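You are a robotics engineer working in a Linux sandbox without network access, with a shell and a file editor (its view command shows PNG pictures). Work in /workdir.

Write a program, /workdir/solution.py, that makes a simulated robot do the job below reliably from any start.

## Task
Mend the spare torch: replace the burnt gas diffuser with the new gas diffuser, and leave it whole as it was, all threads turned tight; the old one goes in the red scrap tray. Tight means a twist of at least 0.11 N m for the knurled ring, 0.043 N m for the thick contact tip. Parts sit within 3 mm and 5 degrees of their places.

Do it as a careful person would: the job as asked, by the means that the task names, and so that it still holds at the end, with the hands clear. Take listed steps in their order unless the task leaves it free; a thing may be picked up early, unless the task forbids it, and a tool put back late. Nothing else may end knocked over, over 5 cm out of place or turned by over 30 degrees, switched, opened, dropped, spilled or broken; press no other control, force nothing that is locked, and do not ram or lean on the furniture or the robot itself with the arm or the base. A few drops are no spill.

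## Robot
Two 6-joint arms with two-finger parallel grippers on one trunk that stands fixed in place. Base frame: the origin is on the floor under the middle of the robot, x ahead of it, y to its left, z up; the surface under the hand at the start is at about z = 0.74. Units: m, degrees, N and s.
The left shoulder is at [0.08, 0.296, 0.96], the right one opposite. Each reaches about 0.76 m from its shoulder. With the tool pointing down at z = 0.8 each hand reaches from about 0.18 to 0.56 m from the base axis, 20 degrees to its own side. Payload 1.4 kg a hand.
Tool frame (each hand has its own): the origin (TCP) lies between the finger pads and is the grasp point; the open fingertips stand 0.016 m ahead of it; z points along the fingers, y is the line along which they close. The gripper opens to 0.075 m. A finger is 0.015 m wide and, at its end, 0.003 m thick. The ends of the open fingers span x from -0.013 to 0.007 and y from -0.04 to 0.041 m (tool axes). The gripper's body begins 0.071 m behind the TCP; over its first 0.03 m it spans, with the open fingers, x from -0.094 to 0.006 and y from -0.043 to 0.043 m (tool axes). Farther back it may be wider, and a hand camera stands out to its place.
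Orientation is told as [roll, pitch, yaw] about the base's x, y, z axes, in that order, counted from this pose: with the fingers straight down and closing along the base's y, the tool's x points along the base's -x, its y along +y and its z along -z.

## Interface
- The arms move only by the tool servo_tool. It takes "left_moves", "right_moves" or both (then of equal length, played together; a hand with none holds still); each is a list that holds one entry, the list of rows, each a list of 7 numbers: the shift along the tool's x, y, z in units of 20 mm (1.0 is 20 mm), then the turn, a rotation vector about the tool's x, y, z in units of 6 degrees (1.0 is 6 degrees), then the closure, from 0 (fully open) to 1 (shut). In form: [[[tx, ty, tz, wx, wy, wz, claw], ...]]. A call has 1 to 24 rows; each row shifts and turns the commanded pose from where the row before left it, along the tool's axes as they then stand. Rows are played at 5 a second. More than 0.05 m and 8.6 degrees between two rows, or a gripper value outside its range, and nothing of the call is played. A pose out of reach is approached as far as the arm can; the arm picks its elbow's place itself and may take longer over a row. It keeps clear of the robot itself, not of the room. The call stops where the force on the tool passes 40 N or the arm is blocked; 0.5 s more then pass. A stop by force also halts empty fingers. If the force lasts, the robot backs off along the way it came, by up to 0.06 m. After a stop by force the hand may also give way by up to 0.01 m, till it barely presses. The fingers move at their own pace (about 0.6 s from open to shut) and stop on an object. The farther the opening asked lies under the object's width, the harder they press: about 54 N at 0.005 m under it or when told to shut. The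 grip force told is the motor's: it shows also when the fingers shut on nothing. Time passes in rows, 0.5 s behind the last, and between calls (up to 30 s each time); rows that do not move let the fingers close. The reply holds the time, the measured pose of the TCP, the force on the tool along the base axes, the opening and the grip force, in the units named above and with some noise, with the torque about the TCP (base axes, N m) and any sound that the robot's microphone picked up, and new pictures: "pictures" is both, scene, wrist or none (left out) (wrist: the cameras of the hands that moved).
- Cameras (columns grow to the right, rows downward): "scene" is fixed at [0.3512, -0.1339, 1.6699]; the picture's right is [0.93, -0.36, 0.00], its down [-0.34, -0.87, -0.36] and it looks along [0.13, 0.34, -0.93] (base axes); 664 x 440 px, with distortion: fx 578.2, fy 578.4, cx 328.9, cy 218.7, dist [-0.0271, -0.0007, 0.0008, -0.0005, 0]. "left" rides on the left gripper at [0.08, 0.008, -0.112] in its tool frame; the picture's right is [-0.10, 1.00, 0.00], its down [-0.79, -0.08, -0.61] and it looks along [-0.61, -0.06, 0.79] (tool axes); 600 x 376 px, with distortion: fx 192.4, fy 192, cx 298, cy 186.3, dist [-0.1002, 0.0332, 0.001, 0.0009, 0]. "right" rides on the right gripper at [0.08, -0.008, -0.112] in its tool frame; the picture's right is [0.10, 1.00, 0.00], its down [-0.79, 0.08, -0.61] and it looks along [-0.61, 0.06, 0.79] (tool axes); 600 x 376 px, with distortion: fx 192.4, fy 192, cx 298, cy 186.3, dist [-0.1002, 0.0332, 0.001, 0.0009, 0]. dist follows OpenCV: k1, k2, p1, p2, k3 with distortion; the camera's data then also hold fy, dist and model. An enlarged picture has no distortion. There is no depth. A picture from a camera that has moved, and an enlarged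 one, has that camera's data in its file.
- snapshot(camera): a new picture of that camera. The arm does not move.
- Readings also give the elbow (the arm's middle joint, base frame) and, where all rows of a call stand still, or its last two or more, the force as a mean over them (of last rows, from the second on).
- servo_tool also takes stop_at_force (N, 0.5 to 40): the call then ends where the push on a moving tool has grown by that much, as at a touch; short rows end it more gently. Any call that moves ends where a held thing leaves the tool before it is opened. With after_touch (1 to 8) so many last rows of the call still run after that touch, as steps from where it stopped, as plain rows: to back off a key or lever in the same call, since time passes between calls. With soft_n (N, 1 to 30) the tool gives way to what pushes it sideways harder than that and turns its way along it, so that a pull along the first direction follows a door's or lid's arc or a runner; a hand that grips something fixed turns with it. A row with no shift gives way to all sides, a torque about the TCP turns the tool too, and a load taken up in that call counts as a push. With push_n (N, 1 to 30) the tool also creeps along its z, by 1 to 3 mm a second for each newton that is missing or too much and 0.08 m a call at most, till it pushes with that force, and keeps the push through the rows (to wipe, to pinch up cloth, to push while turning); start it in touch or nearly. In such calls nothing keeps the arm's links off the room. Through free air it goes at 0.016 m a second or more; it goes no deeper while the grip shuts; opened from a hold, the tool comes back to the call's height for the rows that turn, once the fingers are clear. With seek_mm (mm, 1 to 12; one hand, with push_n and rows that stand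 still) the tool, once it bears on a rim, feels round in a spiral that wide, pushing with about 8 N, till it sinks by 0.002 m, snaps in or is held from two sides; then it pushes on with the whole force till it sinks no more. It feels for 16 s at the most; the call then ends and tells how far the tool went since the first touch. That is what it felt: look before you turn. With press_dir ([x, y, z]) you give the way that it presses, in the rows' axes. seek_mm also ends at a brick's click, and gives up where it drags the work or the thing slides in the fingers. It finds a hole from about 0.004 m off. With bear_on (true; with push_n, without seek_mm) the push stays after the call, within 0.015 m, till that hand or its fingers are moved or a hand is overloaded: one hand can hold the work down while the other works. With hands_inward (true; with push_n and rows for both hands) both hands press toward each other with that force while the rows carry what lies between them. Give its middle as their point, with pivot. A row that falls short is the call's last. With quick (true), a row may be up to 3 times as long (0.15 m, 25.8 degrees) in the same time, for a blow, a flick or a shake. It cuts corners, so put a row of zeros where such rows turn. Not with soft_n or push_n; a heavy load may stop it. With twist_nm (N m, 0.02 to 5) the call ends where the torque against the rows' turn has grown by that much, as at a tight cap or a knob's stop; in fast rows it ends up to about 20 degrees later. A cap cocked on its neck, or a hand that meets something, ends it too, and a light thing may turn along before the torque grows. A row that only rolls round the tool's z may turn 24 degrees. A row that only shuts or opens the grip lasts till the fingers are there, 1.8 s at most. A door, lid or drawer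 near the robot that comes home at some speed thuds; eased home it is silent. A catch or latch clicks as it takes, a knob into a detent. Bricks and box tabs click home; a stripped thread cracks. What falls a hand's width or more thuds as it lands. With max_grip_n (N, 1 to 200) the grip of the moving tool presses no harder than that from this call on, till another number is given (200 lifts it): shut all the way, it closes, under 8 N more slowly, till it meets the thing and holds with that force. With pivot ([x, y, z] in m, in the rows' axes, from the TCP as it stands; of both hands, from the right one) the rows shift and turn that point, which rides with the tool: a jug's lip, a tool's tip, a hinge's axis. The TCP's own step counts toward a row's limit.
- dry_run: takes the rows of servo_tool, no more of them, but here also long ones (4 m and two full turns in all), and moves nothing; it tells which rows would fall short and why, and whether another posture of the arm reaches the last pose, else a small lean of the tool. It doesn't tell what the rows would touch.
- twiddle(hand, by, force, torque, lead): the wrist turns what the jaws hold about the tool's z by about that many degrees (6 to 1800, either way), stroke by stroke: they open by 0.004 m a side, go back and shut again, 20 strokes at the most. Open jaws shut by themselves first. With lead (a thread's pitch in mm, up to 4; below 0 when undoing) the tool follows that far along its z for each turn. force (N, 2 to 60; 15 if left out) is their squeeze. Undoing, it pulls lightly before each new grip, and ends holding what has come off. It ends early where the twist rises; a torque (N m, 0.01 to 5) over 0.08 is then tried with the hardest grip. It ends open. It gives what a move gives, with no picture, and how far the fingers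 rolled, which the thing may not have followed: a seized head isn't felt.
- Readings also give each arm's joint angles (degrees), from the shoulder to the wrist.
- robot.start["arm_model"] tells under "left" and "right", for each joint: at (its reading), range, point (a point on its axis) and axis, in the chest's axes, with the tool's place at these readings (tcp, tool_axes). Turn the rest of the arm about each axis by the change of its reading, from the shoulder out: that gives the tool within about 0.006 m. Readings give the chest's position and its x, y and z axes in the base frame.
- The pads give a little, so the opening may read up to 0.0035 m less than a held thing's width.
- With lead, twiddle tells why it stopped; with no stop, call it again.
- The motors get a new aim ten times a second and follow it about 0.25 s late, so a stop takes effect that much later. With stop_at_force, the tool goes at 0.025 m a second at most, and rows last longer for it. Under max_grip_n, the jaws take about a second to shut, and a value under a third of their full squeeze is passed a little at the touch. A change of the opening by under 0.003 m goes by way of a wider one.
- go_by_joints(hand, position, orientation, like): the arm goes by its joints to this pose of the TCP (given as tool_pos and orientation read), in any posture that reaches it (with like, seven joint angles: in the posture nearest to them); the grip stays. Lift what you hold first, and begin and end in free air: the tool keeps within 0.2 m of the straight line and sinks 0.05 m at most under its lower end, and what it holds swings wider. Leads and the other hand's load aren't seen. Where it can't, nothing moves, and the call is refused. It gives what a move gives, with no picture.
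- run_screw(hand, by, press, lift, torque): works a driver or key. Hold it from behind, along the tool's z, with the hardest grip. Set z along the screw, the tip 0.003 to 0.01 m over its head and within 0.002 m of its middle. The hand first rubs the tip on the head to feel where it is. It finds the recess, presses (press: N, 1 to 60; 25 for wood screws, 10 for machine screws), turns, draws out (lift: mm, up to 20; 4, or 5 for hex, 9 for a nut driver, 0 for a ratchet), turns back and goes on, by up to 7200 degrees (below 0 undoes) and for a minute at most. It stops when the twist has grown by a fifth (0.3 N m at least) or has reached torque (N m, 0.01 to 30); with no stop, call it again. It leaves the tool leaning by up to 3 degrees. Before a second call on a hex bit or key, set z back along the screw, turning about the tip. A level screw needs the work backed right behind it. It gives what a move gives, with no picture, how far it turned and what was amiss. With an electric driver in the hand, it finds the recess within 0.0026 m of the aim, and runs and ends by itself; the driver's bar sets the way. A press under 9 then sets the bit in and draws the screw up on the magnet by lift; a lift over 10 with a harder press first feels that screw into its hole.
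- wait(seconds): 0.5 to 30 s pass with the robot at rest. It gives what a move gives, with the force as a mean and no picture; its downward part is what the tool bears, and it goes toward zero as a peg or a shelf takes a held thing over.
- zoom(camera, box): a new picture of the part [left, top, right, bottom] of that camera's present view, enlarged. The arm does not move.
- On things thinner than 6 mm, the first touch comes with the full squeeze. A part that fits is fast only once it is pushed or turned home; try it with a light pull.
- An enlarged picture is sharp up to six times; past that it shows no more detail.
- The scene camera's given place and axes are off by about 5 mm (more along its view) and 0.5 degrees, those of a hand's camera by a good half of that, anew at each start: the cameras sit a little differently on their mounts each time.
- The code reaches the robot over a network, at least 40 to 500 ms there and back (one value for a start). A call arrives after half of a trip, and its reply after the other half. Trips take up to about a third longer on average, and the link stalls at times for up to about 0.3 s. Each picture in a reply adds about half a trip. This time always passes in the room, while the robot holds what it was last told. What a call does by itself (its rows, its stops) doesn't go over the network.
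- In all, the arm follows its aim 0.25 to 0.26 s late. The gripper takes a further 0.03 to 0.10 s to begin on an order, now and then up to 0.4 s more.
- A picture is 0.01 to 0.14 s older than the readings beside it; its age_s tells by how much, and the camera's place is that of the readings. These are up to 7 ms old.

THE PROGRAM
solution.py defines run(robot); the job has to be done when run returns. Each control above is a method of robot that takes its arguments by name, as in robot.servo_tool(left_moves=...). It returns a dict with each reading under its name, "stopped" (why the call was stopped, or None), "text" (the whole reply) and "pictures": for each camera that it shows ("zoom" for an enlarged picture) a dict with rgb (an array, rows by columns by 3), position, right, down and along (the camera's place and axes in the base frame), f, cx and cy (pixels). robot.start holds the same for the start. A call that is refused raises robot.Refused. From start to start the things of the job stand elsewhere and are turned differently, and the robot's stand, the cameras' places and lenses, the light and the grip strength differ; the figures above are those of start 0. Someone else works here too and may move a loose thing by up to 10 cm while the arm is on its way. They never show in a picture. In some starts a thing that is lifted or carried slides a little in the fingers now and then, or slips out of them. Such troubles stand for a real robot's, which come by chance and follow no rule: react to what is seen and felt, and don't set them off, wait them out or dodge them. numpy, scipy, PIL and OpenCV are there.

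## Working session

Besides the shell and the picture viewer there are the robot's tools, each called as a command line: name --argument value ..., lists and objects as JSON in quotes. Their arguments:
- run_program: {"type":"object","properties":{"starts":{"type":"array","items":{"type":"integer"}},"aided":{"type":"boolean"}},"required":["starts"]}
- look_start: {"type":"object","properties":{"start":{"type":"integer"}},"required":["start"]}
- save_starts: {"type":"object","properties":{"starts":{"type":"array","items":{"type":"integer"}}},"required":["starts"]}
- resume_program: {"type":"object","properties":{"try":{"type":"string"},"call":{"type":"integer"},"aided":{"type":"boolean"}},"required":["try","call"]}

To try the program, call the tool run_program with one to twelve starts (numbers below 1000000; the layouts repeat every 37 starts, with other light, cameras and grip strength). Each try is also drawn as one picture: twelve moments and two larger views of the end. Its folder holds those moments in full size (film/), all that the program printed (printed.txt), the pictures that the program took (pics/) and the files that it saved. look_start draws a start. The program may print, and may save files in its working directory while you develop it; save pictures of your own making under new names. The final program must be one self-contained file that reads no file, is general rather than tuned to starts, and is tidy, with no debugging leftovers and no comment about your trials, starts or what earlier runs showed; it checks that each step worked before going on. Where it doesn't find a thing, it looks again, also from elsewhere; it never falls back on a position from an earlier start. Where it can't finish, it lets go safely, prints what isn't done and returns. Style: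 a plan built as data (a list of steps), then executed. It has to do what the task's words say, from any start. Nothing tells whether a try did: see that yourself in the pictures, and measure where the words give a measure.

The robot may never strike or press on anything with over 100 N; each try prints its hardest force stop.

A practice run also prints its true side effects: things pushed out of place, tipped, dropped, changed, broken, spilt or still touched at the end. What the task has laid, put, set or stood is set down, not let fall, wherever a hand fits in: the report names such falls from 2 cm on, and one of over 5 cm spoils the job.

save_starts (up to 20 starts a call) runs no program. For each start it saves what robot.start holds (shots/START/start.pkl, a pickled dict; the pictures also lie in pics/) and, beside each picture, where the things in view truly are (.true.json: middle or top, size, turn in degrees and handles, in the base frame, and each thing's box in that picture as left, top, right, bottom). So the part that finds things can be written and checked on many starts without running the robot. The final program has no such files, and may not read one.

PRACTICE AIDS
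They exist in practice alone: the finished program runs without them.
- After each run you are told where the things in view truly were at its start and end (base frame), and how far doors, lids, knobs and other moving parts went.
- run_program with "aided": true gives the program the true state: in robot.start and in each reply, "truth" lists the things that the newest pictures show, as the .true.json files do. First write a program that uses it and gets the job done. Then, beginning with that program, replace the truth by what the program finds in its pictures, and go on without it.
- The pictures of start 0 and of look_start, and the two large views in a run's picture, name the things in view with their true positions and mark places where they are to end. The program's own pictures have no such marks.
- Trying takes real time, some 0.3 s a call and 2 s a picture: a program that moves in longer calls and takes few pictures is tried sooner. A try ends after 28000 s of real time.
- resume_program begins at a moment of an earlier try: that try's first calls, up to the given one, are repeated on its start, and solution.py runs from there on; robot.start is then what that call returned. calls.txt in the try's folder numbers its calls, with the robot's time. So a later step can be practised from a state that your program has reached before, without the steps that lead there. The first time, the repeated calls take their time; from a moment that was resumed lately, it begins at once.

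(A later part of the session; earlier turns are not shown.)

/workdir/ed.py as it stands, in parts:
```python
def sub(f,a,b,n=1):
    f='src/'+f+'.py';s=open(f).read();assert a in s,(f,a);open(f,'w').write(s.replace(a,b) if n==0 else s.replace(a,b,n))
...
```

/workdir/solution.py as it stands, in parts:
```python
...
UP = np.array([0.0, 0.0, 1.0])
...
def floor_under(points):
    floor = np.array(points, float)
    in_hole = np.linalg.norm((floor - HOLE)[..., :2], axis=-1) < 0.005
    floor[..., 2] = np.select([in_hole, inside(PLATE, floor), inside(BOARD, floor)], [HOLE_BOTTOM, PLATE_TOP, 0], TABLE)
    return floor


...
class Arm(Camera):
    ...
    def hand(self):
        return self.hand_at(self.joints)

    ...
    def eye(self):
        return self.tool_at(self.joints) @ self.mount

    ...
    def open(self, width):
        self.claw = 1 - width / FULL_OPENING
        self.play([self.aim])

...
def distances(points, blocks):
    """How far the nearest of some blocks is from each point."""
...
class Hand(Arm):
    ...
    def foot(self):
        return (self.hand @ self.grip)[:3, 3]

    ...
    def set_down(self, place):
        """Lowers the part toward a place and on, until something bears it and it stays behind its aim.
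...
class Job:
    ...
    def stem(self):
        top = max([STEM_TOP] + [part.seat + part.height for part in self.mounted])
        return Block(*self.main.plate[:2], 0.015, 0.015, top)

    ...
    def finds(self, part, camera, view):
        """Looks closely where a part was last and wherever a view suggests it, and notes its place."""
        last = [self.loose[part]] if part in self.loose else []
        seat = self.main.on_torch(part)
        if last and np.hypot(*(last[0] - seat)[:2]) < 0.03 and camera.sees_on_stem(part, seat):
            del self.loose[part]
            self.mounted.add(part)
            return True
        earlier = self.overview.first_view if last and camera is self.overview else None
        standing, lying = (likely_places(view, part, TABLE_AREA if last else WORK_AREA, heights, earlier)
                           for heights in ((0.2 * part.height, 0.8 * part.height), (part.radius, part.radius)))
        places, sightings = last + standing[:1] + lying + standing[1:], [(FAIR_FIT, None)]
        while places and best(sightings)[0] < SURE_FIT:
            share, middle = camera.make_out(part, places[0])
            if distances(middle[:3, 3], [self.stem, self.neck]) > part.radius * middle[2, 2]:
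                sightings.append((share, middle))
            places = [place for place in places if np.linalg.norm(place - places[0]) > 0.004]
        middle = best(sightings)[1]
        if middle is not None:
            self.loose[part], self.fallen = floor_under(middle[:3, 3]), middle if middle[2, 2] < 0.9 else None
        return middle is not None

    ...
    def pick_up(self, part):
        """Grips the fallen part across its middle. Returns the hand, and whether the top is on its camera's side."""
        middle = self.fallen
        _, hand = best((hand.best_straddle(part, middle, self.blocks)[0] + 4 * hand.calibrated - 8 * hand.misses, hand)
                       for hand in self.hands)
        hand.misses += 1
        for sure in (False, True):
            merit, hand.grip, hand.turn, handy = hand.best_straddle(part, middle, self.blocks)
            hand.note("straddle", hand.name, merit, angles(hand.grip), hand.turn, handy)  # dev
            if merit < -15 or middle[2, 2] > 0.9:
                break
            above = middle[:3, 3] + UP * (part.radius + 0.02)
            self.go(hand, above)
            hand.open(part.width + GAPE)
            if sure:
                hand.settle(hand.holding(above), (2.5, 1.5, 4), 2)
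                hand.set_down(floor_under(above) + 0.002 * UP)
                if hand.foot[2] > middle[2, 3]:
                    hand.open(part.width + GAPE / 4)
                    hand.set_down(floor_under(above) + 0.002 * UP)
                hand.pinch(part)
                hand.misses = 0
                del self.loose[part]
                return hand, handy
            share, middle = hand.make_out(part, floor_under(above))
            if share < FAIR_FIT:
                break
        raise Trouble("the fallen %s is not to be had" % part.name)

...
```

```bash
cd /workdir && cat src/d_arm.py; cat e23.py
```

```text
# ---------------------------------------------------------------- the arm

JOINTS = [0, 1, 3, 4, 5, 6]
SHOULDER, ELBOW, WRIST, ROLL = 1, 2, 3, 5
FULL_OPENING = 0.075

# The hand frame sits between the fingertips, with z pointing at the wrist's pitch joint. Upright,
# the hand can spin a part about z while the stiff-running shoulder and elbow stand still.
HAND = frame(rotation([0, 180 + 9.9, 0]), [0.001, 0, 0.016])

GIVE = np.array([0.34, 0.06, 0.03, 0.05, 0.14, 0.07])   # share of a lag that the gears add to it
DRAG = np.array([0.55, 1.6, 0.8, 1.1, 1.0, 0.85])       # usual lag by friction
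LEAN = np.array([0.0, -0.25, -0.2, 0.0, 0.0, 0.0])      # usual lag by weight
DELAY = np.array([0.03, 0.03, 0.03, 0.08, 0.14, 0.2])   # seconds that a joint trails its aim
JUMP = np.array([0.35, 0.55, 0.55, 0.9, 0.7, 0.6])      # a joint that breaks loose goes this far
SCATTER = np.array([0.1, 0.16, 0.2, 0.1, 0.08, 0.15])   # and stops at least this far off

# The errors of the arm's readings: joint offsets, sag, passing joint errors, the twist of the
# bench frame, and the plate's x, y and yaw on the board.
OFFSET, SAG, PASSING, BENCH, PLATE_AT = slice(0, 6), slice(6, 12), slice(12, 18), slice(18, 24), slice(24, 27)
ERROR_MEAN = np.r_[np.zeros(6), 0, 1.5, 0, 4, 10, 0, np.zeros(6), 0, 0, 0.005, 0, -1, 0, np.zeros(3)]
ERROR_SIZE = np.r_[0.7, 1, 1, 2, 2, 4, 0.01, 1.5, 1.5, 3, 3, 0.5, 0.06, 0.04, 0.04, 0.1, 0.1, 0.1,
                   0.012, 0.012, 0.005, 0.4, 0.6, 0.7, 0.002, 0.002, 1]

WIDE = (70 / 600, 0.0, 530 / 600, 288 / 376)
FINGERTIPS = (215 / 600, 120 / 376, 385 / 600, 226 / 376)


def read_tool(reply, side):
    roll, pitch, yaw = reply[side + "_orientation"]
    return pose(reply[side + "_tool_pos"], yaw, pitch, roll) @ np.diag([-1.0, 1, -1, 1])


class Chain:
    """An arm's nominal kinematics in the base frame."""

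    def __init__(self, start, side):
        model = start["arm_model"][side]
        self.home, self.limits, self.points, self.axes = (
            np.array(model[key], float)[JOINTS] for key in ("at", "range", "point", "axis"))
        self.chest = frame(np.array(start["chest axes"]).T, start["chest position"])
        u, _, vt = np.linalg.svd(np.array(model["tool_axes"]).T)
        self.tip = frame(u @ vt, model["tcp"])

    def forward(self, joints):
        """The tool's pose, and each joint's axis and a point on it."""
        at, axes, points = self.chest, [], []
        for axis, point, by in zip(self.axes, self.points, joints - self.home):
            axes.append(at[:3, :3] @ axis)
            points.append(carry(at, point))
            turn = rotation(axis * by)
            at = at @ frame(turn, point - turn @ point)
        return at @ self.tip, np.array(axes), np.array(points)

    def levers(self, joints, point=(0, 0, 0)):
        """The twist of a point of the tool for one degree of each joint."""
        tool, axes, points = self.forward(joints)
        return np.c_[np.radians(np.cross(axes, carry(tool, point) - points)), axes].T

    def joints_for(self, tool, joints):
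        scale = np.array([300, 300, 300, 1, 1, 1])
        for _ in range(8):
            lever = self.levers(joints) * scale[:, None]
            miss = gap(self.forward(joints)[0], tool) * scale
            joints = joints + np.linalg.solve(lever.T @ lever + 1e-5 * np.eye(6), lever.T @ miss).clip(-20, 20)
        return joints


class Friction:
    """Learns how far each joint comes to rest behind its aim, by angle and direction."""

    def __init__(self):
        self.stops = [[] for _ in JOINTS]

    def note(self, joint, angle, direction, lag):
        surprise = np.clip(lag - LEAN[joint] - direction * DRAG[joint], -1.5, 1.5)
        self.stops[joint] = self.stops[joint][-79:] + [(angle, direction, surprise)]

    def lag(self, joints, directions):
        """Expected lags for rows of joint angles; direction 0 is the middle of the dead band."""
        joints, directions = np.atleast_2d(joints), np.atleast_2d(directions)
        lags = LEAN + directions * DRAG
        for j, stops in enumerate(self.stops):
            if stops:
                angle, direction, surprise = np.array(stops).T

                def kinship(a, d):
                    near = np.exp(-((a[:, None] - angle) / 4) ** 2 / 2)
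                    return 0.04 + 0.04 * near + d[:, None] * direction * (0.06 + 0.01 * near)

                noise = np.diag(0.004 + 0.001 * np.arange(len(stops))[::-1])
                lags[:, j] += kinship(joints[:, j], directions[:, j]) @ np.linalg.solve(
                    kinship(angle, direction) + noise, surprise)
        return np.where(directions, lags, lags.clip(LEAN - 0.4, LEAN + 0.4))


class Arm(Camera):
    """One soft arm, steered by its joints and placed by what its camera sees of the board."""

    def __init__(self, robot, side):
        super().__init__(robot, side)
        self.chain, self.friction = Chain(robot.start, side), Friction()
        self.limits = self.chain.limits + [[3, -3], [3, -3], [20, -3], [2, -2], [3, -3], [4, -4]]
        self.errors, self.doubt = ERROR_MEAN.copy(), np.diag(ERROR_SIZE ** 2)
        self.told_mount = self.mount = inverse(read_tool(robot.start, side)) @ self.lens.told
        self.aim = self.joints = self.last_seen = self.chain.home
        self.base, self.reply, self.claw = np.eye(4), robot.start, 0.0
        self.calibrated = self.sees_plate = False

    # -- where the hand is

    def tool_at(self, joints, errors=None):
        errors = self.errors if errors is None else errors
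        weight = -np.degrees(self.chain.levers(joints, (-0.03, 0, -0.12))[2])
        true = joints + errors[OFFSET] + errors[SAG] * weight + errors[PASSING]
        return nudged(np.eye(4), errors[BENCH]) @ self.base @ self.chain.forward(true)[0]

    def hand_at(self, joints):
        return self.tool_at(joints) @ HAND

    def levers(self, joints):
        lever = self.chain.levers(joints, HAND[:3, 3])
        return np.vstack([self.base[:3, :3] @ lever[:3], self.base[:3, :3] @ lever[3:]])

    @property
    def hand(self):
        return self.hand_at(self.joints)

    @property
    def eye(self):
        return self.tool_at(self.joints) @ self.mount

    @property
    def shoulder(self):
        return carry(self.base @ self.chain.chest, self.chain.points[0])

    @property
    def opening(self):
        return self.reply[self.name + "_gripper_width"]

    @property
    def plate(self):
        return self.errors[PLATE_AT]

    def heading(self, place):
        """The yaw that points from the shoulder at a place; there the wrist's roll is centred."""
        x, y = (place - self.shoulder)[:2]
        return np.degrees(np.arctan2(y, x)) + self.errors[ROLL]

    def solve(self, goal, joints=None, free=range(6)):
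        """Joint angles for a pose of the hand, and how far they miss it (mm and degrees together)."""
        joints, free = np.array(self.joints if joints is None else joints), list(free)
        low, high = np.minimum(self.limits[:, 0], joints), np.maximum(self.limits[:, 1], joints)
        scale = np.array([1e3, 1e3, 1e3, 0.5, 0.5, 0.5])
        for _ in range(30):
            miss = gap(self.hand_at(joints), goal) * scale
            lever = self.levers(joints)[:, free] * scale[:, None]
            before = joints.copy()
            step = np.linalg.solve(lever.T @ lever + 1e-3 * np.eye(len(free)), lever.T @ miss)
            joints[free] += step / max(1, abs(step).max() / 20)
            joints = joints.clip(low, high)
            if abs(joints - before).max() < 0.01:
                break
        return joints, np.linalg.norm(gap(self.hand_at(joints), goal) * scale)

    # -- talking to the robot

    def hear(self, reply):
        """Takes in a reply: the joints are a blend of their own readings and the tool's."""
        self.reply = reply
        read = np.array(reply[self.name + "_joint angles"])[JOINTS]
        scale = np.array([1e4, 1e4, 1e4, 30, 30, 30])
        lever = self.chain.levers(read) * scale[:, None]
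        miss = gap(self.chain.forward(read)[0], read_tool(reply, self.name)) * scale
        read = read + np.linalg.solve(lever.T @ lever + 900 * np.eye(6), lever.T @ miss)
        self.joints = read - GIVE * np.clip(self.aim - read, -1.2 * DRAG, 1.2 * DRAG)

    def jump(self, tool):
        """Sends the tool to a pose in the base frame, which also makes its aim known exactly."""
        yaw, pitch, roll = angles(tool @ np.diag([-1.0, 1, -1, 1]))
        reply = self.robot.go_by_joints(hand=self.name, position=tool[:3, 3].tolist(),
                                        orientation=[float(roll), float(pitch), float(yaw)],
                                        like=self.reply[self.name + "_joint angles"])
        self.aim = self.chain.joints_for(tool, np.array(reply[self.name + "_joint angles"])[JOINTS])
        self.hear(reply)

    def slack(self):
        """The middle of each joint's dead band: aimed there, the hand pushes on nothing."""
        return self.joints + self.friction.lag(self.joints, np.zeros(6))[0]

    def reset_aim(self):
        self.jump(self.chain.forward(self.slack())[0])

    def play(self, aims, **options):
        """Plays a list of aims for the joints, five a second."""
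        aims = [aim for a, b in zip([self.aim, *aims], aims)
                for aim in np.linspace(a, b, int(abs(b - a).sum() / 24) + 2)[1:]]
        rows, at = [], self.chain.forward(self.aim)[0]
        for aim in aims:
            goal = self.chain.forward(aim)[0]
            twist = gap(np.eye(4), inverse(at) @ goal)
            rows.append([*twist[:3] / 0.02, *twist[3:] / 6, self.claw])
            at = goal
        for first in range(0, len(rows), 24):
            part = np.array(rows[first:first + 24]).round(9)
            quick = np.linalg.norm(part[:, :3], axis=1).max() > 2.45 or np.linalg.norm(part[:, 3:6], axis=1).max() > 1.4
            reply = self.robot.servo_tool(**{self.name + "_moves": [part.tolist()]}, **options,
                                          **({"quick": True} if quick else {}))
            self.aim = np.array(aims[first + len(part) - 1])
            self.hear(reply)
            if reply["stopped"] or "out of reach" in reply["text"]:
                short = abs(self.aim - self.joints).max() > 5
                self.reset_aim()
                if reply["stopped"] or short:
                    raise Trouble("a move ended early (%s)" % (reply["stopped"] or "out of reach"))

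    def open(self, width):
        self.claw = 1 - width / FULL_OPENING
        self.play([self.aim])

    def shut(self, force):
        self.claw = 1.0
        self.play([self.aim] * 3, max_grip_n=force)

    # -- moving

    def rest(self):
        self.play([self.slack()])

    def follow(self, path, free=True, hold=2, extra=0.0):
        """Leads the joints along a path, with each aim set ahead by what friction and delay will take."""
        path = np.array(path)
        steps = np.diff(np.vstack([self.joints, path]), axis=0)
        directions, way, turned_at = np.zeros_like(path), np.zeros(6), self.joints.copy()
        for k, joints in enumerate(path):
            ahead = path[min(k + 1, len(path) - 1)]
            onward = np.where((ahead - joints) * steps[k] > 0, ahead, joints)
            way = np.where(abs(onward - turned_at) > 0.35 * JUMP, np.sign(onward - turned_at), way)
            turned_at = np.where((joints - turned_at) * way > 0, joints, turned_at)
            directions[k] = way
        times = 0.2 * np.arange(len(path))
        early = np.transpose([np.interp(times + delay, times, joint) for delay, joint in zip(DELAY, path.T)])
        aims = early + self.friction.lag(path, directions) + extra
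        self.play([*aims, *[aims[-1]] * hold])
        last_run = (steps * np.cumprod((directions == way)[::-1], axis=0)[::-1]).sum(0)
        for j in np.flatnonzero(free & (way * last_run > 0.9 * JUMP)):
            self.friction.note(j, self.joints[j], way[j], self.aim[j] - self.joints[j])

    def line(self, goal, joints=None, stride=0.02, swing=8.0, free=range(6)):
        """A path of joint angles that takes the hand straight to a pose, and its worst miss."""
        joints = self.joints if joints is None else joints
        start, end = (np.r_[at[:3, 3], angles(at)] for at in (self.hand_at(joints), goal))
        length = max(np.linalg.norm((end - start)[:3]) / stride, np.linalg.norm((end - start)[3:]) / swing)
        pace = np.r_[0.5, np.ones(int(length)), 0.5, 0.2] if length > 0.5 else np.ones(2)
        path, worst = [], 0.0
        for share in np.cumsum(pace) / pace.sum():
            values = start + share * (end - start)
            joints, miss = self.solve(pose(values[:3], *values[3:]), joints, free)
            path.append(joints)
            worst = max(worst, miss)
        return path, worst

    def move(self, *goals, stride=0.02, swing=8.0, free=True):
        path = []
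        for goal in goals:
            leg, miss = self.line(goal, path[-1] if path else None, stride, swing)
            if miss > 4:
                raise Trouble("a place is out of the %s arm's reach" % self.name)
            path += leg
        self.follow(path, free)

    def settle(self, goal, within=(0.6, 0.6, 0.8), tilt=1.0, point=(0, 0, 0), slant=(0, 0), tries=6):
        """Brings a point of the hand to where the goal pose has it, within so many mm along x, y, z.

        Joints stick and then jump, but stop at a repeatable lag. So only the few that are needed
        move, and one that has little to go first backs off. `slant` is how far the goal lies aside
        for each unit of height above it. Returns whether it got there."""
        spot = frame(origin=point)
        scale = np.diag(1 / np.r_[np.multiply(within, MM), tilt, tilt, 3.0])
        scale[:2, 2] = -np.diag(scale)[:2] * slant
        scatter = SCATTER
        for attempt in range(tries + 1):
            miss = scale @ gap(self.hand @ spot, goal @ spot)
            if abs(miss).max() < 1 or attempt == tries:
                return abs(miss).max() < 1
            lever = self.levers(self.joints)
            lever[:3] += np.radians(np.cross(lever[3:].T, self.hand[:3, :3] @ point)).T
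            lever = scale @ lever
            choices = []
            for used in itertools.product((0, 1), repeat=6):
                part = lever * used
                step = np.linalg.solve(part.T @ part + 0.02 * np.eye(6), part.T @ miss)
                left = miss - lever @ step
                cost = (left ** 2 + left ** 4).sum() + 0.2 * ((part * scatter) ** 2).sum() + 0.03 * sum(used)
                choices.append((cost + 100 * (abs(left).max() > 0.9), step))
            step = min(choices, key=lambda choice: choice[0])[1]
            short = (abs(step) > 1e-6) & (abs(step) < JUMP)
            away = np.where(np.isin(range(6), (SHOULDER, ELBOW)), np.sign(lever[2]), -np.sign(step))
            back = self.joints + short * (away * 1.2 * JUMP + step * (away * step > 0))
            end = self.joints + step
            to_go = np.linspace(1, 0, int(abs(step).max()) + 4)[1:, None] ** 2
            self.follow([back] * (4 * short.any()) + list(end + to_go * (back - end)))
            self.note("settle", miss, step, self.joints - end)  # dev
            if abs(self.joints - end).max() > 3.5:
                raise Trouble("something is in the %s hand's way" % self.name)
            scatter = np.maximum(scatter, 0.7 * abs(self.joints - end))
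            scale *= 0.96

    # -- looking

    def find_mount(self):
        self.mount = fit_fingers(self.picture(FINGERTIPS), self.told_mount, self.opening)

    def expect(self, plate):
        """Takes another camera's word for the plate's place, and allows for a board that has shifted."""
        self.errors[PLATE_AT] = plate
        self.doubt[PLATE_AT, :] = self.doubt[:, PLATE_AT] = 0
        self.doubt[PLATE_AT, PLATE_AT] = np.diag(ERROR_SIZE[PLATE_AT]) ** 2
        self.doubt[BENCH, BENCH] += np.diag([0.002, 0.002, 0, 0, 0, 0.5]) ** 2

    def locate(self):
        """Looks at the board and corrects the errors of the readings, as a Kalman filter does."""
        keep = np.ones(len(self.errors))
        keep[PASSING] = 0.8 * np.exp(-abs(self.joints - self.last_seen).sum() / 40)
        self.errors = self.errors * keep
        self.doubt = self.doubt * np.outer(keep, keep) + np.diag((1 - keep ** 2) * ERROR_SIZE ** 2)
        self.doubt[PLATE_AT, PLATE_AT] += np.diag([0.00015, 0.00015, 0.15]) ** 2
        self.last_seen = self.joints
        view = self.picture(WIDE)
        camera = view.pose
        effect = slopes(lambda e: np.r_[gap(camera, self.tool_at(self.joints, e) @ self.mount), e[PLATE_AT]],
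                        self.errors)
        spread = effect @ self.doubt @ effect.T
        sizes, ways = np.linalg.eigh(spread[3:6, 3:6])
        vague = np.sqrt(sizes[-1])
        starts = [np.zeros(3)] if vague < 1.5 else [
            ways @ (np.sqrt(sizes) * k) for k in itertools.product((-1, 0, 1), (-1, 0, 1), (-2, -1, 0, 1, 2))]
        fits = []
        for start in starts:
            view.pose = camera
            values = spread[:, 3:6] @ np.linalg.solve(spread[3:6, 3:6], start)
            fits.append(fit_outline(view, self.plate, spread, (20, 12, 6, 3, 2)[0 if vague > 0.5 else 2:], values))
        view.pose = camera
        values = max(fits, key=lambda fit: fit[2].sum())[0]
        values, covariance, counts = fit_outline(view, self.plate, spread, (3, 2), values)
        self.note("locate", counts, values * np.r_[[1e3] * 3, 1, 1, 1, 1e3, 1e3, 1], self.plate * [1e3, 1e3, 1])  # dev
        self.sees_plate = counts[1] > 22
        if not self.calibrated and counts.sum() < 45:
            raise Trouble("the board's edges do not show in the hand's camera")
        if counts.sum() < 20:
            view.pose = camera
            return view
        gain = self.doubt @ effect.T @ np.linalg.inv(spread)
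        self.errors = self.errors + gain @ values
        self.doubt = self.doubt - gain @ (spread - covariance) @ gain.T
        for _ in range(2):
            left = gap(self.tool_at(self.joints) @ self.mount, view.pose)
            self.errors = self.errors + gain @ np.r_[left, 0, 0, 0]
        return view


# deliberate drops in mid-carry, to exercise the recovery
DROP = {}
_travel = Hand.travel
def travel(self, goal, height):
    if self.part in DROP:
        share = DROP.pop(self.part)
        self.rise(height); self.reset_aim()
        path = self.line(self.raised(goal, height))[0]
        self.follow(path[:max(1, int(share * len(path)))], hold=0)
        note('DROP', self.part.name, self.foot * 1e3)
        self.open(self.part.width + .004); self.claw = 1.; self.play([self.aim] * 8)
        raise Trouble("dropped")
    _travel(self, goal, height)
Hand.travel = travel
ATTEMPT_TURNS = ATTEMPT_TURNS[:5]
_print = print
def print(*a, **k):
    if k: _print(*a, **k)
def there_and_back(job, part):
    if part in DROP:
        hand = job.fetch(part, job.main.on_stem(STEM_TOP), [job.main]); hand.turn = 0
        job.go(hand, hand.on_stem(job.cruise))
def main(robot):
    job = Job(robot); out = []
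    seed = int(abs(robot.start['left_tool_pos'][0]) * 1e4); rng = np.random.default_rng(seed)
    for number, step in enumerate(PLAN[:11]):
        note("STEP", number, step.words); checkpoint("s%d" % number, (job, number))
        if number == 8 and seed % 3 == 0:
            try:
                job.tumble(job.fetch(RING, job.loose[RING], [job.main])); job.recover(RING); out.append('flipped')
            except Trouble as t: out.append('flip: %s' % t); job.calm_down()
        elif number in (3, 8, 10): DROP[step.part] = rng.uniform(.1, .95)
        t = LOG.t; ok = job.does(step)
        if number in (3, 8, 9, 10) or not ok: out.append('%d %s %s %.0fs' % (number, step.part.name, ok, LOG.t - t))
        if not ok: break
    _print('; '.join(out))
```

```bash
cd /workdir && cp -r src src_044 && cat > tmp/p45.py <<'EOF'
import sys; sys.path.insert(0,'/workdir')
from ed import *
sub('f_job', """            if distances(middle[:3, 3], [self.stem, self.neck]) > part.radius * middle[2, 2]:
                sightings.append((share, middle))
""", """            sight = np.linspace(middle[:3, 3], camera.eye[:3, 3], 400)
            hidden = distances(sight, [self.stem._replace(half_x=0.005, half_y=0.005)]).min() < 0.002
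            if not hidden and distances(middle[:3, 3], [self.stem, self.neck]) > part.radius * middle[2, 2]:
                sightings.append((share, middle))
""")
sub('f_job', """                hand.set_down(floor_under(above) + 0.002 * UP)
                if hand.foot[2] > middle[2, 3]:
""", """                hand.set_down(floor_under(above) + 0.002 * UP)
                if hand.foot[2] > middle[2, 3] + part.radius + 0.01:
                    break
                if hand.foot[2] > middle[2, 3]:
""")
EOF
python3 tmp/p45.py && python3 build.py dev - && python3 -c "import ast;ast.parse(open('solution.py').read())" && tail -5 solution.py; cat build.py; cat src/dev.py; ls
```

```text
    return run

main=run

run=harness(main)
"""build.py final | dev [experiment.py] [checkpoint.pkl]"""
import sys,glob,re,base64,zlib
src=''.join(open(f).read() for f in sorted(glob.glob('src/[a-z]_*.py')))
if sys.argv[1]=='final':
    src=''.join(l for l in src.splitlines(True) if not l.rstrip().endswith('# dev')).rstrip()+'\n'
    src=re.sub(r'\n+(# -{20,})',r'\n\n\n\1',src)
    open('solution.py','w').write(src)
else:
    open('lib.py','w').write(src+'\nnp.set_printoptions(precision=2,suppress=True,linewidth=220)\ndef note(*a): pass\nCamera.note=staticmethod(note)\n')
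    if sys.argv[1]=='lib': sys.exit()
    src+=open('src/dev.py').read()
    if len(sys.argv)>3: src+='\nBLOB=%r\n'%base64.b64encode(zlib.compress(open(sys.argv[3],'rb').read())).decode()
    src+=open(sys.argv[2]).read() if len(sys.argv)>2 and sys.argv[2]!='-' else '\nmain=run\n'
    open('solution.py','w').write(src+'\nrun=harness(main)\n')

# ---- dev harness
import pickle, traceback, time
np.set_printoptions(precision=2, suppress=True, linewidth=220)
DBG = open('dbg.txt', 'w')
class Log:
    def __init__(s, robot):
        s.r = robot; s.start = robot.start; s.Refused = robot.Refused; s.log = [('start', {}, s.strip(robot.start))]; s.t = 0; s.npic = 0
    def strip(s, r):
        d = dict(r); d['pictures'] = {c: {k: v for k, v in p.items() if k != 'rgb'} for c, p in r.get('pictures', {}).items()}; return d
    def __getattr__(s, n):
        f = getattr(s.r, n)
        def g(**k):
            r = f(**k); s.log.append((n, k, s.strip(r))); s.t = r.get('time_s', s.t); s.npic += len(r.get('pictures', {}))
            odd = [l for l in r['text'].split('\n') if not l.startswith(('left_', 'right_', 'chest', 'time_s', 'left joints allow', 'right joints allow', 'taken', 'stops so far')) and 'times; it has' not in l]
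            if odd or r['stopped']: note('!!', n, r['stopped'], odd)
            return r
        return g
LOG = None; VIEWS = []
def fmt(a):
    if isinstance(a, (float, np.floating)): return '%.3g' % a if abs(a) < 100 else '%.0f' % a
    return ' '.join(str(a).split()).replace('[ ', '[')
def note(*a): print('#%d p%d %.0fs' % (len(LOG.log) - 1, LOG.npic, LOG.t), *map(fmt, a), file=DBG, flush=True)
Camera.note = staticmethod(note)
_pic = Camera.picture
def _picture(self, box):
    v = _pic(self, box); VIEWS.append((LOG.npic, v, dict(side=self.name, mount=self.mount, joints=self.joints, aim=self.aim, opening=self.opening, plate=self.plate.copy(), guess=v.pose.copy(), grip=self.grip) if self.name != 'scene' else {}))
    if len(VIEWS) > 6 and VIEWS[-7][2]: VIEWS[-7][1].rgb = None
    return v
Camera.picture = _picture
def wr(arm):
    r=arm.reply;s=arm.name;return np.array(r.get(s+'_mean force',r[s+'_contact_force'])).round(1),r[s+'_ft_torque'][2],r[s+'_gripper_width']*1e3,r[s+'_finger_force']
Arm.tell = lambda self, *a: note(*a, show(self.hand), 'foot', self.foot * 1e3, *wr(self))
def show(at): return np.r_[at[:3, 3] * 1e3, angles(at)].round(1)
class _P(pickle.Pickler):
    def persistent_id(s, o):
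        if isinstance(o, Log): return 'robot'
        if isinstance(o, np.ndarray) and o.size > 1e5: return 'cls:None' if o is not s.keep else 'jpg:' + cv2.imencode('.jpg', np.uint8(o), [1, 92])[1].tobytes().hex()
        if isinstance(o, Part): return 'cls:' + [k for k, v in globals().items() if v is o][0]
        if isinstance(o, type) and globals().get(o.__name__) is o: return 'cls:' + o.__name__
        if callable(o) and getattr(o, '__globals__', None) is globals() and not hasattr(o, '__self__'): return 'cls:' + o.__qualname__
class _U(pickle.Unpickler):
    def persistent_load(s, i): return LOG if i == 'robot' else np.float32(cv2.imdecode(np.frombuffer(bytes.fromhex(i[4:]), np.uint8), 1)) if i[:3] == 'jpg' else eval(i[4:])
def checkpoint(name, state):
    with open('ck_%s.pkl' % name, 'wb') as f: p = _P(f); p.keep = state[0].overview and state[0].overview.first_view.rgb; p.dump(state)
    note('CHECKPOINT', name, 'call', getattr(LOG.r, '_n', None))
def restore(blob):
    import io, base64, zlib
    return _U(io.BytesIO(zlib.decompress(base64.b64decode(blob)))).load()
def harness(main):
    def run(robot):
        global LOG
        LOG = Log(robot)
        try: main(LOG)
        except Exception as e: print(traceback.format_exc(), file=DBG); print('EXC', repr(e))
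        finally:
            pickle.dump(LOG.log, open('log.pkl', 'wb')); pickle.dump([(n, v.pose, d) for n, v, d in VIEWS], open('views.pkl', 'wb')); note('cpu', time.process_time()); DBG.flush()
    return run
aims.py
ana.py
ba0.py
build.py
cal0.py
cal1.py
chk.py
ck.py
dbg.txt
devh.py
e1.py
e10.py
e11.py
e12.py
e13.py
e14.py
e15.py
e16.py
e17.py
e18.py
e19.py
e2.py
e20.py
e21.py
e22.py
e23.py
e3.py
e4.py
e5.py
e6.py
e7.py
e8.py
e9.py
ed.py
fing0.py
kin.py
lib.py
lib_old.py
mont.py
pics
runs
rv.py
shots
solution.py
src
src_017
src_019
src_022
src_025
src_028
src_033
src_042
src_044
src_old
start0
tmp
tr.py
trk0.py
vis0.py
```

run_program --starts '[520,521,522,523,524,525,526,527,528,529,530,531]' --aided true

```text
start 520: the program ran to its end; ended at 1234 s after 699 calls; force stops 0; side effects: none; picture: runs/045_start520/film.png
truly, at the start (base frame, m): new gas diffuser middle [0.566, -0.071, 0.761], turned -139.0 degrees; thick contact tip middle [0.502, 0.05, 0.852], turned -90.0 degrees; copper nozzle middle [0.502, 0.05, 0.831], turned -90.0 degrees; scrap top [0.51, -0.185, 0.754], turned -90.0 degrees; red scrap tray middle [0.51, -0.185, 0.762], turned -90.0 degrees; spare torch neck middle [0.555, 0.05, 0.795], turned -90.0 degrees; torch parts board middle [0.57, 0.05, 0.751], turned -90.0 degrees
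truly, at the end (base frame, m): thick contact tip middle [0.5, 0.051, 0.852], turned -180.0 degrees; copper nozzle middle [0.5, 0.051, 0.831], turned -90.0 degrees; burnt gas diffuser middle [0.509, -0.186, 0.765], turned -139.0 degrees; scrap top [0.509, -0.185, 0.754], turned -90.0 degrees
Could not slide the new diffuser on yet: the new diffuser is not where it was.
The torch is mended.

start 521: the program ran to its end; ended at 1041 s after 659 calls; force stops 0; side effects: none; picture: runs/045_start521/film.png
truly, at the start (base frame, m): new gas diffuser middle [0.497, -0.098, 0.761], turned 84.0 degrees; thick contact tip middle [0.452, 0.1, 0.852], turned -90.0 degrees; copper nozzle middle [0.452, 0.1, 0.831], turned -90.0 degrees; scrap top [0.412, -0.122, 0.754], turned -5.0 degrees; red scrap tray middle [0.412, -0.122, 0.762], turned -5.0 degrees; spare torch neck middle [0.505, 0.1, 0.795], turned -90.0 degrees; torch parts board middle [0.52, 0.1, 0.751], turned -90.0 degrees
truly, at the end (base frame, m): new gas diffuser middle [0.452, 0.1, 0.814], turned 97.0 degrees; thick contact tip middle [0.452, 0.1, 0.852], turned -32.0 degrees; copper nozzle middle [0.452, 0.1, 0.831], turned -89.0 degrees; burnt gas diffuser middle [0.413, -0.127, 0.765], turned -111.0 degrees; scrap top [0.411, -0.122, 0.754], turned -3.0 degrees
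Could not pull the nozzle off yet: a move ended early (stopped in row 24 (left hand): the held thing left the tool; the commanded pose is now the measured one).
The torch is mended.

start 522: the program ran to its end; ended at 1169 s after 640 calls; force stops 0; side effects: none; picture: runs/045_start522/film.png
truly, at the start (base frame, m): new gas diffuser middle [0.49, -0.057, 0.761], turned -125.0 degrees; thick contact tip middle [0.502, 0.15, 0.852], turned -90.0 degrees; copper nozzle middle [0.502, 0.15, 0.831], turned -90.0 degrees; scrap top [0.391, 0.004, 0.749], turned 23.0 degrees; red scrap tray middle [0.39, 0.004, 0.758], turned 23.0 degrees; spare torch neck middle [0.555, 0.15, 0.795], turned -90.0 degrees; torch parts board middle [0.57, 0.15, 0.751], turned -90.0 degrees
truly, at the end (base frame, m): new gas diffuser middle [0.502, 0.15, 0.814], turned -104.0 degrees; thick contact tip middle [0.502, 0.15, 0.852], turned -29.0 degrees; copper nozzle middle [0.501, 0.15, 0.831], turned -88.0 degrees; burnt gas diffuser middle [0.388, 0.002, 0.76], turned -115.0 degrees; scrap top [0.389, 0.004, 0.749], turned 23.0 degrees
Could not pull the nozzle off yet: the nozzle has slid in the fingers.
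The torch is mended.

start 523: the program ran to its end; ended at 26 s after 12 calls; force stops 0; side effects: none; picture: runs/045_start523/film.png
truly, at the start (base frame, m): new gas diffuser middle [0.474, -0.004, 0.761], turned -132.0 degrees; copper nozzle middle [0.452, 0.1, 0.831], turned -90.0 degrees; scrap top [0.46, -0.135, 0.754], turned -90.0 degrees; spare torch neck middle [0.505, 0.1, 0.795], turned -90.0 degrees; red scrap tray middle [0.46, -0.135, 0.762], turned -90.0 degrees; torch parts board middle [0.52, 0.1, 0.751], turned -90.0 degrees
truly, at the end (base frame, m): copper nozzle middle [0.452, 0.1, 0.831], turned -90.0 degrees; scrap top [0.46, -0.135, 0.754], turned -90.0 degrees
Could not find the torch, the tray and the new diffuser yet: the board is not to be seen.
Could not find the torch, the tray and the new diffuser yet: the board is not to be seen.
Could not find the torch, the tray and the new diffuser yet: the board is not to be seen.
Could not find the torch, the tray and the new diffuser yet: the board is not to be seen.
Could not find the torch, the tray and the new diffuser yet: the board is not to be seen.
Could not find the torch, the tray and the new diffuser yet: the board is not to be seen.
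Could not find the torch, the tray and the new diffuser yet: the board is not to be seen.
Could not find the torch, the tray and the new diffuser yet: the board is not to be seen.
Not done: find the torch, the tray and the new diffuser; pull the nozzle off; unscrew the contact tip; stand the contact tip in its holder; unscrew the knurled ring; set the knurled ring aside; put the burnt diffuser in the scrap tray; slide the new diffuser on; start the knurled ring on its thread; tighten the knurled ring; start the contact tip in its thread; tighten the contact tip; press the nozzle on; see that the burnt diffuser is still in the tray; take the hands clear.

start 524: the program ran to its end; ended at 983 s after 652 calls; force stops 0; side effects: none; picture: runs/045_start524/film.png
truly, at the start (base frame, m): new gas diffuser middle [0.365, -0.046, 0.751], turned -126.0 degrees; thick contact tip middle [0.452, 0.1, 0.852], turned -90.0 degrees; copper nozzle middle [0.452, 0.1, 0.831], turned -90.0 degrees; scrap top [0.511, -0.076, 0.754], turned 76.0 degrees; red scrap tray middle [0.511, -0.076, 0.762], turned 76.0 degrees; spare torch neck middle [0.505, 0.1, 0.795], turned -90.0 degrees; torch parts board middle [0.52, 0.1, 0.751], turned -90.0 degrees
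truly, at the end (base frame, m): new gas diffuser middle [0.451, 0.1, 0.814], turned -104.0 degrees; thick contact tip middle [0.452, 0.1, 0.852], turned -27.0 degrees; copper nozzle middle [0.452, 0.099, 0.832], turned 44.0 degrees; burnt gas diffuser middle [0.513, -0.079, 0.765], turned -108.0 degrees; scrap top [0.511, -0.076, 0.754], turned 76.0 degrees
Could not pull the nozzle off yet: a move ended early (stopped in row 14 (left hand): the held thing left the tool; the commanded pose is now the measured one).
The torch is mended.

start 525: the program ran to its end; ended at 1046 s after 680 calls; force stops 0; side effects: none; picture: runs/045_start525/film.png
truly, at the start (base frame, m): new gas diffuser middle [0.397, -0.077, 0.751], turned 138.0 degrees; thick contact tip middle [0.502, 0.05, 0.852], turned -90.0 degrees; copper nozzle middle [0.502, 0.05, 0.831], turned -90.0 degrees; scrap top [0.553, -0.138, 0.754], turned 99.0 degrees; spare torch neck middle [0.555, 0.05, 0.795], turned -90.0 degrees; red scrap tray middle [0.553, -0.138, 0.762], turned 99.0 degrees; torch parts board middle [0.57, 0.05, 0.751], turned -90.0 degrees
truly, at the end (base frame, m): new gas diffuser middle [0.501, 0.05, 0.814], turned 156.0 degrees; thick contact tip middle [0.501, 0.05, 0.852], turned -2.0 degrees; copper nozzle middle [0.5, 0.051, 0.831], turned -89.0 degrees; burnt gas diffuser middle [0.552, -0.139, 0.765], turned -136.0 degrees; scrap top [0.553, -0.138, 0.754], turned 99.0 degrees
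The torch is mended.

start 526: the program ran to its end; ended at 406 s after 216 calls; force stops 0; side effects: none; picture: runs/045_start526/film.png
truly, at the start (base frame, m): new gas diffuser middle [0.34, -0.04, 0.751], turned -81.0 degrees; thick contact tip middle [0.452, 0.1, 0.852], turned -90.0 degrees; copper nozzle middle [0.452, 0.1, 0.831], turned -90.0 degrees; scrap top [0.46, -0.135, 0.754], turned -90.0 degrees; red scrap tray middle [0.46, -0.135, 0.762], turned -90.0 degrees; spare torch neck middle [0.505, 0.1, 0.795], turned -90.0 degrees; torch parts board middle [0.52, 0.1, 0.751], turned -90.0 degrees
truly, at the end (base frame, m): new gas diffuser middle [0.34, -0.04, 0.751], turned -81.0 degrees; knurled ring middle [0.452, 0.1, 0.831], turned -90.0 degrees; thick contact tip middle [0.452, 0.1, 0.852], turned -90.0 degrees; copper nozzle middle [0.43, 0.238, 0.776], turned -96.0 degrees; burnt gas diffuser middle [0.452, 0.1, 0.814], turned -90.0 degrees; scrap top [0.46, -0.135, 0.754], turned -90.0 degrees
Could not pull the nozzle off yet: a move ended early (stopped in row 15 (left hand): the held thing left the tool; the commanded pose is now the measured one).
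Could not pull the nozzle off yet: the nozzle is not in the fingers.
Could not pull the nozzle off yet: the nozzle is not in the fingers.
Could not pull the nozzle off yet: the nozzle is not in the fingers.
Could not pull the nozzle off yet: the nozzle is not in the fingers.
Could not pull the nozzle off yet: the nozzle is not in the fingers.
Could not pull the nozzle off yet: the nozzle is not in the fingers.
Could not pull the nozzle off yet: the nozzle is not in the fingers.
Not done: pull the nozzle off; unscrew the contact tip; stand the contact tip in its holder; unscrew the knurled ring; set the knurled ring aside; put the burnt diffuser in the scrap tray; slide the new diffuser on; start the knurled ring on its thread; tighten the knurled ring; start the contact tip in its thread; tighten the contact tip; press the nozzle on; see that the burnt diffuser is still in the tray; take the hands clear.

start 527: the program ran to its end; ended at 1047 s after 588 calls; force stops 0; side effects: none; picture: runs/045_start527/film.png
truly, at the start (base frame, m): new gas diffuser middle [0.443, 0.05, 0.761], turned 141.0 degrees; copper nozzle middle [0.452, 0.15, 0.831], turned -90.0 degrees; scrap top [0.401, -0.06, 0.754], turned -153.0 degrees; red scrap tray middle [0.401, -0.06, 0.762], turned -153.0 degrees; spare torch neck middle [0.505, 0.15, 0.795], turned -90.0 degrees; torch parts board middle [0.52, 0.15, 0.751], turned -90.0 degrees
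truly, at the end (base frame, m): new gas diffuser middle [0.452, 0.15, 0.814], turned 73.0 degrees; copper nozzle middle [0.451, 0.15, 0.831], turned -95.0 degrees; burnt gas diffuser middle [0.403, -0.063, 0.765], turned -115.0 degrees; scrap top [0.401, -0.06, 0.754], turned -153.0 degrees
The torch is mended.

start 528: the program ran to its end; ended at 956 s after 625 calls; force stops 0; side effects: none; picture: runs/045_start528/film.png
truly, at the start (base frame, m): new gas diffuser middle [0.403, 0.046, 0.751], turned -19.0 degrees; thick contact tip middle [0.502, 0.15, 0.852], turned -90.0 degrees; copper nozzle middle [0.502, 0.15, 0.831], turned -90.0 degrees; scrap top [0.51, -0.085, 0.754], turned -90.0 degrees; red scrap tray middle [0.51, -0.085, 0.762], turned -90.0 degrees; spare torch neck middle [0.554, 0.15, 0.795], turned -90.0 degrees; torch parts board middle [0.57, 0.15, 0.751], turned -90.0 degrees
truly, at the end (base frame, m): new gas diffuser middle [0.502, 0.15, 0.814], turned 2.0 degrees; thick contact tip middle [0.502, 0.15, 0.852], turned -36.0 degrees; copper nozzle middle [0.501, 0.15, 0.832], turned -91.0 degrees; burnt gas diffuser middle [0.512, -0.088, 0.765], turned -111.0 degrees; scrap top [0.51, -0.085, 0.754], turned -90.0 degrees
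The torch is mended.

start 529: the program ran to its end; ended at 2107 s after 496 calls; force stops 0; side effects: tn nozzle on the floor; picture: runs/045_start529/film.png
truly, at the start (base frame, m): new gas diffuser middle [0.456, 0.005, 0.761], turned -108.0 degrees; thick contact tip middle [0.452, 0.1, 0.852], turned -90.0 degrees; copper nozzle middle [0.452, 0.1, 0.831], turned -90.0 degrees; scrap top [0.427, -0.113, 0.754], turned -156.0 degrees; red scrap tray middle [0.427, -0.113, 0.762], turned -156.0 degrees; spare torch neck middle [0.504, 0.1, 0.795], turned -90.0 degrees; torch parts board middle [0.52, 0.1, 0.751], turned -90.0 degrees
truly, at the end (base frame, m): new gas diffuser middle [0.456, 0.005, 0.761], turned -108.0 degrees; knurled ring middle [0.452, 0.1, 0.831], turned -90.0 degrees; thick contact tip middle [0.452, 0.1, 0.852], turned -90.0 degrees; copper nozzle middle [0.196, 0.508, 0.015], turned -173.0 degrees; burnt gas diffuser middle [0.452, 0.1, 0.814], turned -90.0 degrees; scrap top [0.427, -0.113, 0.754], turned -156.0 degrees
Could not pull the nozzle off yet: a move ended early (stopped in row 19 (left hand): the held thing left the tool; the commanded pose is now the measured one).
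Could not pull the nozzle off yet: the nozzle is nowhere to be seen.
Could not pull the nozzle off yet: the nozzle is nowhere to be seen.
Could not pull the nozzle off yet: the nozzle is nowhere to be seen.
Could not pull the nozzle off yet: the nozzle is nowhere to be seen.
Could not pull the nozzle off yet: the nozzle is nowhere to be seen.
Could not pull the nozzle off yet: the nozzle is nowhere to be seen.
Could not pull the nozzle off yet: the nozzle is nowhere to be seen.
Not done: pull the nozzle off; unscrew the contact tip; stand the contact tip in its holder; unscrew the knurled ring; set the knurled ring aside; put the burnt diffuser in the scrap tray; slide the new diffuser on; start the knurled ring on its thread; tighten the knurled ring; start the contact tip in its thread; tighten the contact tip; press the nozzle on; see that the burnt diffuser is still in the tray; take the hands clear.

start 530: the program ran to its end; ended at 1224 s after 648 calls; force stops 0; side effects: none; picture: runs/045_start530/film.png
truly, at the start (base frame, m): new gas diffuser middle [0.493, -0.019, 0.761], turned 60.0 degrees; thick contact tip middle [0.452, 0.1, 0.852], turned -90.0 degrees; copper nozzle middle [0.452, 0.1, 0.831], turned -90.0 degrees; scrap top [0.379, -0.104, 0.752], turned 122.0 degrees; red scrap tray middle [0.378, -0.104, 0.76], turned 122.0 degrees; spare torch neck middle [0.505, 0.1, 0.795], turned -90.0 degrees; torch parts board middle [0.52, 0.1, 0.751], turned -90.0 degrees
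truly, at the end (base frame, m): thick contact tip middle [0.452, 0.1, 0.852], turned -29.0 degrees; copper nozzle middle [0.452, 0.1, 0.831], turned -91.0 degrees; burnt gas diffuser middle [0.375, -0.106, 0.762], turned -116.0 degrees; scrap top [0.377, -0.105, 0.751], turned 122.0 degrees
The torch is mended.

start 531: the program ran to its end; ended at 888 s after 595 calls; force stops 0; side effects: none; picture: runs/045_start531/film.png
truly, at the start (base frame, m): new gas diffuser middle [0.497, -0.1, 0.761], turned -148.0 degrees; thick contact tip middle [0.452, 0.1, 0.852], turned -90.0 degrees; copper nozzle middle [0.452, 0.1, 0.831], turned -90.0 degrees; scrap top [0.416, -0.121, 0.754], turned -80.0 degrees; red scrap tray middle [0.416, -0.121, 0.762], turned -80.0 degrees; spare torch neck middle [0.504, 0.1, 0.795], turned -90.0 degrees; torch parts board middle [0.52, 0.1, 0.751], turned -90.0 degrees
truly, at the end (base frame, m): new gas diffuser middle [0.452, 0.099, 0.814], turned -135.0 degrees; thick contact tip middle [0.451, 0.1, 0.852], turned -32.0 degrees; copper nozzle middle [0.452, 0.1, 0.832], turned -85.0 degrees; burnt gas diffuser middle [0.418, -0.123, 0.765], turned -114.0 degrees; scrap top [0.416, -0.121, 0.754], turned -80.0 degrees
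The torch is mended.
```

```bash
cd /workdir && ls runs/045_start523/pics | head; head -20 runs/045_start523/dbg.txt | cut -c1-200; grep -n -E "TROUBLE|Trouble|grasped|inspect|fetch|!!|spot|make_out|on_stem|STEP" runs/045_start526/dbg.txt | cut -c1-220 | head -50
```

```text
000_left.json
000_left.png
000_right.json
000_right.png
000_scene.json
000_scene.png
006_zoom.json
006_zoom.png
007_zoom.json
007_zoom.png
#0 p0 0s CHECKPOINT s0 call 1
#0 p0 0s STEP 0 find the torch, the tray and the new diffuser
#5 p1 6s TROUBLE survey for camera, view in self.views(self.loose.get(part, HOLE)): ~~~~~~~~~~^^^^^^^^^^^^^^^^^^^^^^^^^^^^ File "solution.py", line 1462, in views self.overview = Overview(self.robot) 
#6 p2 6s TROUBLE survey for camera, view in self.views(self.loose.get(part, HOLE)): ~~~~~~~~~~^^^^^^^^^^^^^^^^^^^^^^^^^^^^ File "solution.py", line 1462, in views self.overview = Overview(self.robot) 
#7 p3 6s TROUBLE survey for camera, view in self.views(self.loose.get(part, HOLE)): ~~~~~~~~~~^^^^^^^^^^^^^^^^^^^^^^^^^^^^ File "solution.py", line 1462, in views self.overview = Overview(self.robot) 
#8 p4 6s TROUBLE survey for camera, view in self.views(self.loose.get(part, HOLE)): ~~~~~~~~~~^^^^^^^^^^^^^^^^^^^^^^^^^^^^ File "solution.py", line 1462, in views self.overview = Overview(self.robot) 
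#9 p5 6s TROUBLE survey for camera, view in self.views(self.loose.get(part, HOLE)): ~~~~~~~~~~^^^^^^^^^^^^^^^^^^^^^^^^^^^^ File "solution.py", line 1462, in views self.overview = Overview(self.robot) 
#10 p6 6s TROUBLE survey for camera, view in self.views(self.loose.get(part, HOLE)): ~~~~~~~~~~^^^^^^^^^^^^^^^^^^^^^^^^^^^^ File "solution.py", line 1462, in views self.overview = Overview(self.robot)
#11 p7 6s TROUBLE survey for camera, view in self.views(self.loose.get(part, HOLE)): ~~~~~~~~~~^^^^^^^^^^^^^^^^^^^^^^^^^^^^ File "solution.py", line 1462, in views self.overview = Overview(self.robot)
#12 p8 6s TROUBLE survey for camera, view in self.views(self.loose.get(part, HOLE)): ~~~~~~~~~~^^^^^^^^^^^^^^^^^^^^^^^^^^^^ File "solution.py", line 1462, in views self.overview = Overview(self.robot)
#12 p8 6s cpu 19.7
2:#0 p0 0s STEP 0 find the torch, the tray and the new diffuser
5:#8 p4 6s make_out scene new diffuser [-111. -140.5 -10. ] [-112.02 -140.7 1. ] [0. 0. 1.] 0.842
8:#8 p4 6s STEP 1 pull the nozzle off
9:#8 p4 6s fetch left nozzle 10.4 [0. 8. 0.]
17:#25 p10 38s on_stem left nozzle [0.45 0.3 38.08] 0.618 0.998
24:#33 p13 49s grasped [0.3 0.7 68.3 -30.3 -8. -0.1] foot [-0.12 0.23 38. ] [-0.1 0. -0.3] -0.01 28.5 33.7
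25:#34 p13 55s !! servo_tool None ['heard: pop']
28:#37 p15 56s inspect nozzle [-4.4 -0.6 -30. 0. 8. 0.1] [-4.2 -0.1 -30. 0. 8.7 0. ] 0.803 [-4.2 -0.1 -29.9 0. 8.7 0. ] 0.812
29:#40 p15 63s !! servo_tool stopped in row 15 (left hand): the held thing left the tool; the commanded pose is now the measured one ['heard: thud', 'stopped in row 15 (left hand): the held thing left the tool; the comma
30:#41 p15 64s TROUBLE ^^ File "solution.py", line 853, in follow self.play([*aims, *[aims[-1]] * hold]) ~~~~~~~~~^^^^^^^^^^^^^^^^^^^^^^^^^^^^^ File "solution.py", line 824, in play raise Trouble("a move ended early (%s)
32:#48 p17 69s make_out scene nozzle [-97.27 222.06 -10. ] [-47.27 174.37 15.84] [0.11 0.99 0.03] 0.269
33:#49 p18 69s make_out scene nozzle [-52.5 139.5 -10. ] [-22.26 138.2 23.68] [0.99 -0.13 0.02] 0.774
37:#55 p20 90s make_out left nozzle [-22.26 138.2 0. ] [-22.61 137.9 26.53] [0.99 -0.13 0.01] 0.734
43:#65 p21 112s TROUBLE cover self.tumble(*self.pick_up(part)) ~~~~~~~~~~~~^^^^^^ File "solution.py", line 1645, in pick_up hand.pinch(part) ~~~~~~~~~~^^^^^^ File "solution.py", line 1181, in pinch self.feel() ~~~~~~~~~^
45:#73 p23 121s make_out scene nozzle [-21.78 134.37 4. ] [-22.56 137.85 25.27] [0.99 -0.13 0.02] 0.797
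49:#79 p25 136s make_out left nozzle [-22.56 137.85 0. ] [-22.64 138.2 26.06] [0.99 -0.13 0.01] 0.747
56:#90 p26 161s TROUBLE cover self.tumble(*self.pick_up(part)) ~~~~~~~~~~~~^^^^^^ File "solution.py", line 1645, in pick_up hand.pinch(part) ~~~~~~~~~~^^^^^^ File "solution.py", line 1181, in pinch self.feel() ~~~~~~~~~^
58:#98 p28 171s make_out scene nozzle [-19.84 135.16 4. ] [-22.86 137.43 26.61] [0.99 -0.13 0.02] 0.772
62:#104 p30 185s make_out left nozzle [-22.86 137.43 0. ] [-22.68 138.29 26.12] [0.99 -0.13 0.01] 0.734
68:#114 p31 208s TROUBLE cover self.tumble(*self.pick_up(part)) ~~~~~~~~~~~~^^^^^^ File "solution.py", line 1645, in pick_up hand.pinch(part) ~~~~~~~~~~^^^^^^ File "solution.py", line 1181, in pinch self.feel() ~~~~~~~~~
70:#122 p33 217s make_out scene nozzle [-21.88 136.1 4. ] [-22.76 137.56 26.14] [0.99 -0.13 0.02] 0.767
74:#128 p35 232s make_out left nozzle [-22.76 137.56 0. ] [-22.85 138.45 26.21] [0.99 -0.13 0. ] 0.726
80:#138 p36 254s TROUBLE cover self.tumble(*self.pick_up(part)) ~~~~~~~~~~~~^^^^^^ File "solution.py", line 1645, in pick_up hand.pinch(part) ~~~~~~~~~~^^^^^^ File "solution.py", line 1181, in pinch self.feel() ~~~~~~~~~
82:#146 p38 263s make_out scene nozzle [-21.2 135.09 4. ] [-22.65 137.73 25.92] [0.99 -0.13 0.02] 0.762
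86:#152 p40 278s make_out left nozzle [-22.65 137.73 0. ] [-22.43 138.44 25.76] [0.99 -0.13 0.01] 0.729
92:#162 p41 301s TROUBLE cover self.tumble(*self.pick_up(part)) ~~~~~~~~~~~~^^^^^^ File "solution.py", line 1645, in pick_up hand.pinch(part) ~~~~~~~~~~^^^^^^ File "solution.py", line 1181, in pinch self.feel() ~~~~~~~~~
94:#170 p43 310s make_out scene nozzle [-19.43 135.38 4. ] [-22.97 137.34 27.03] [0.99 -0.13 0.02] 0.767
98:#176 p45 325s make_out left nozzle [-22.97 137.34 0. ] [-22.53 138.53 25.85] [0.99 -0.13 0.01] 0.774
104:#186 p46 348s TROUBLE cover self.tumble(*self.pick_up(part)) ~~~~~~~~~~~~^^^^^^ File "solution.py", line 1645, in pick_up hand.pinch(part) ~~~~~~~~~~^^^^^^ File "solution.py", line 1181, in pinch self.feel() ~~~~~~~~
106:#194 p48 358s make_out scene nozzle [-19.54 135.46 4. ] [-22.68 137.74 25.51] [0.99 -0.13 0.02] 0.784
110:#200 p50 373s make_out left nozzle [-22.68 137.74 0. ] [-22.31 138.38 25.65] [0.99 -0.13 0.01] 0.739
116:#210 p51 396s TROUBLE cover self.tumble(*self.pick_up(part)) ~~~~~~~~~~~~^^^^^^ File "solution.py", line 1645, in pick_up hand.pinch(part) ~~~~~~~~~~^^^^^^ File "solution.py", line 1181, in pinch self.feel() ~~~~~~~~
```

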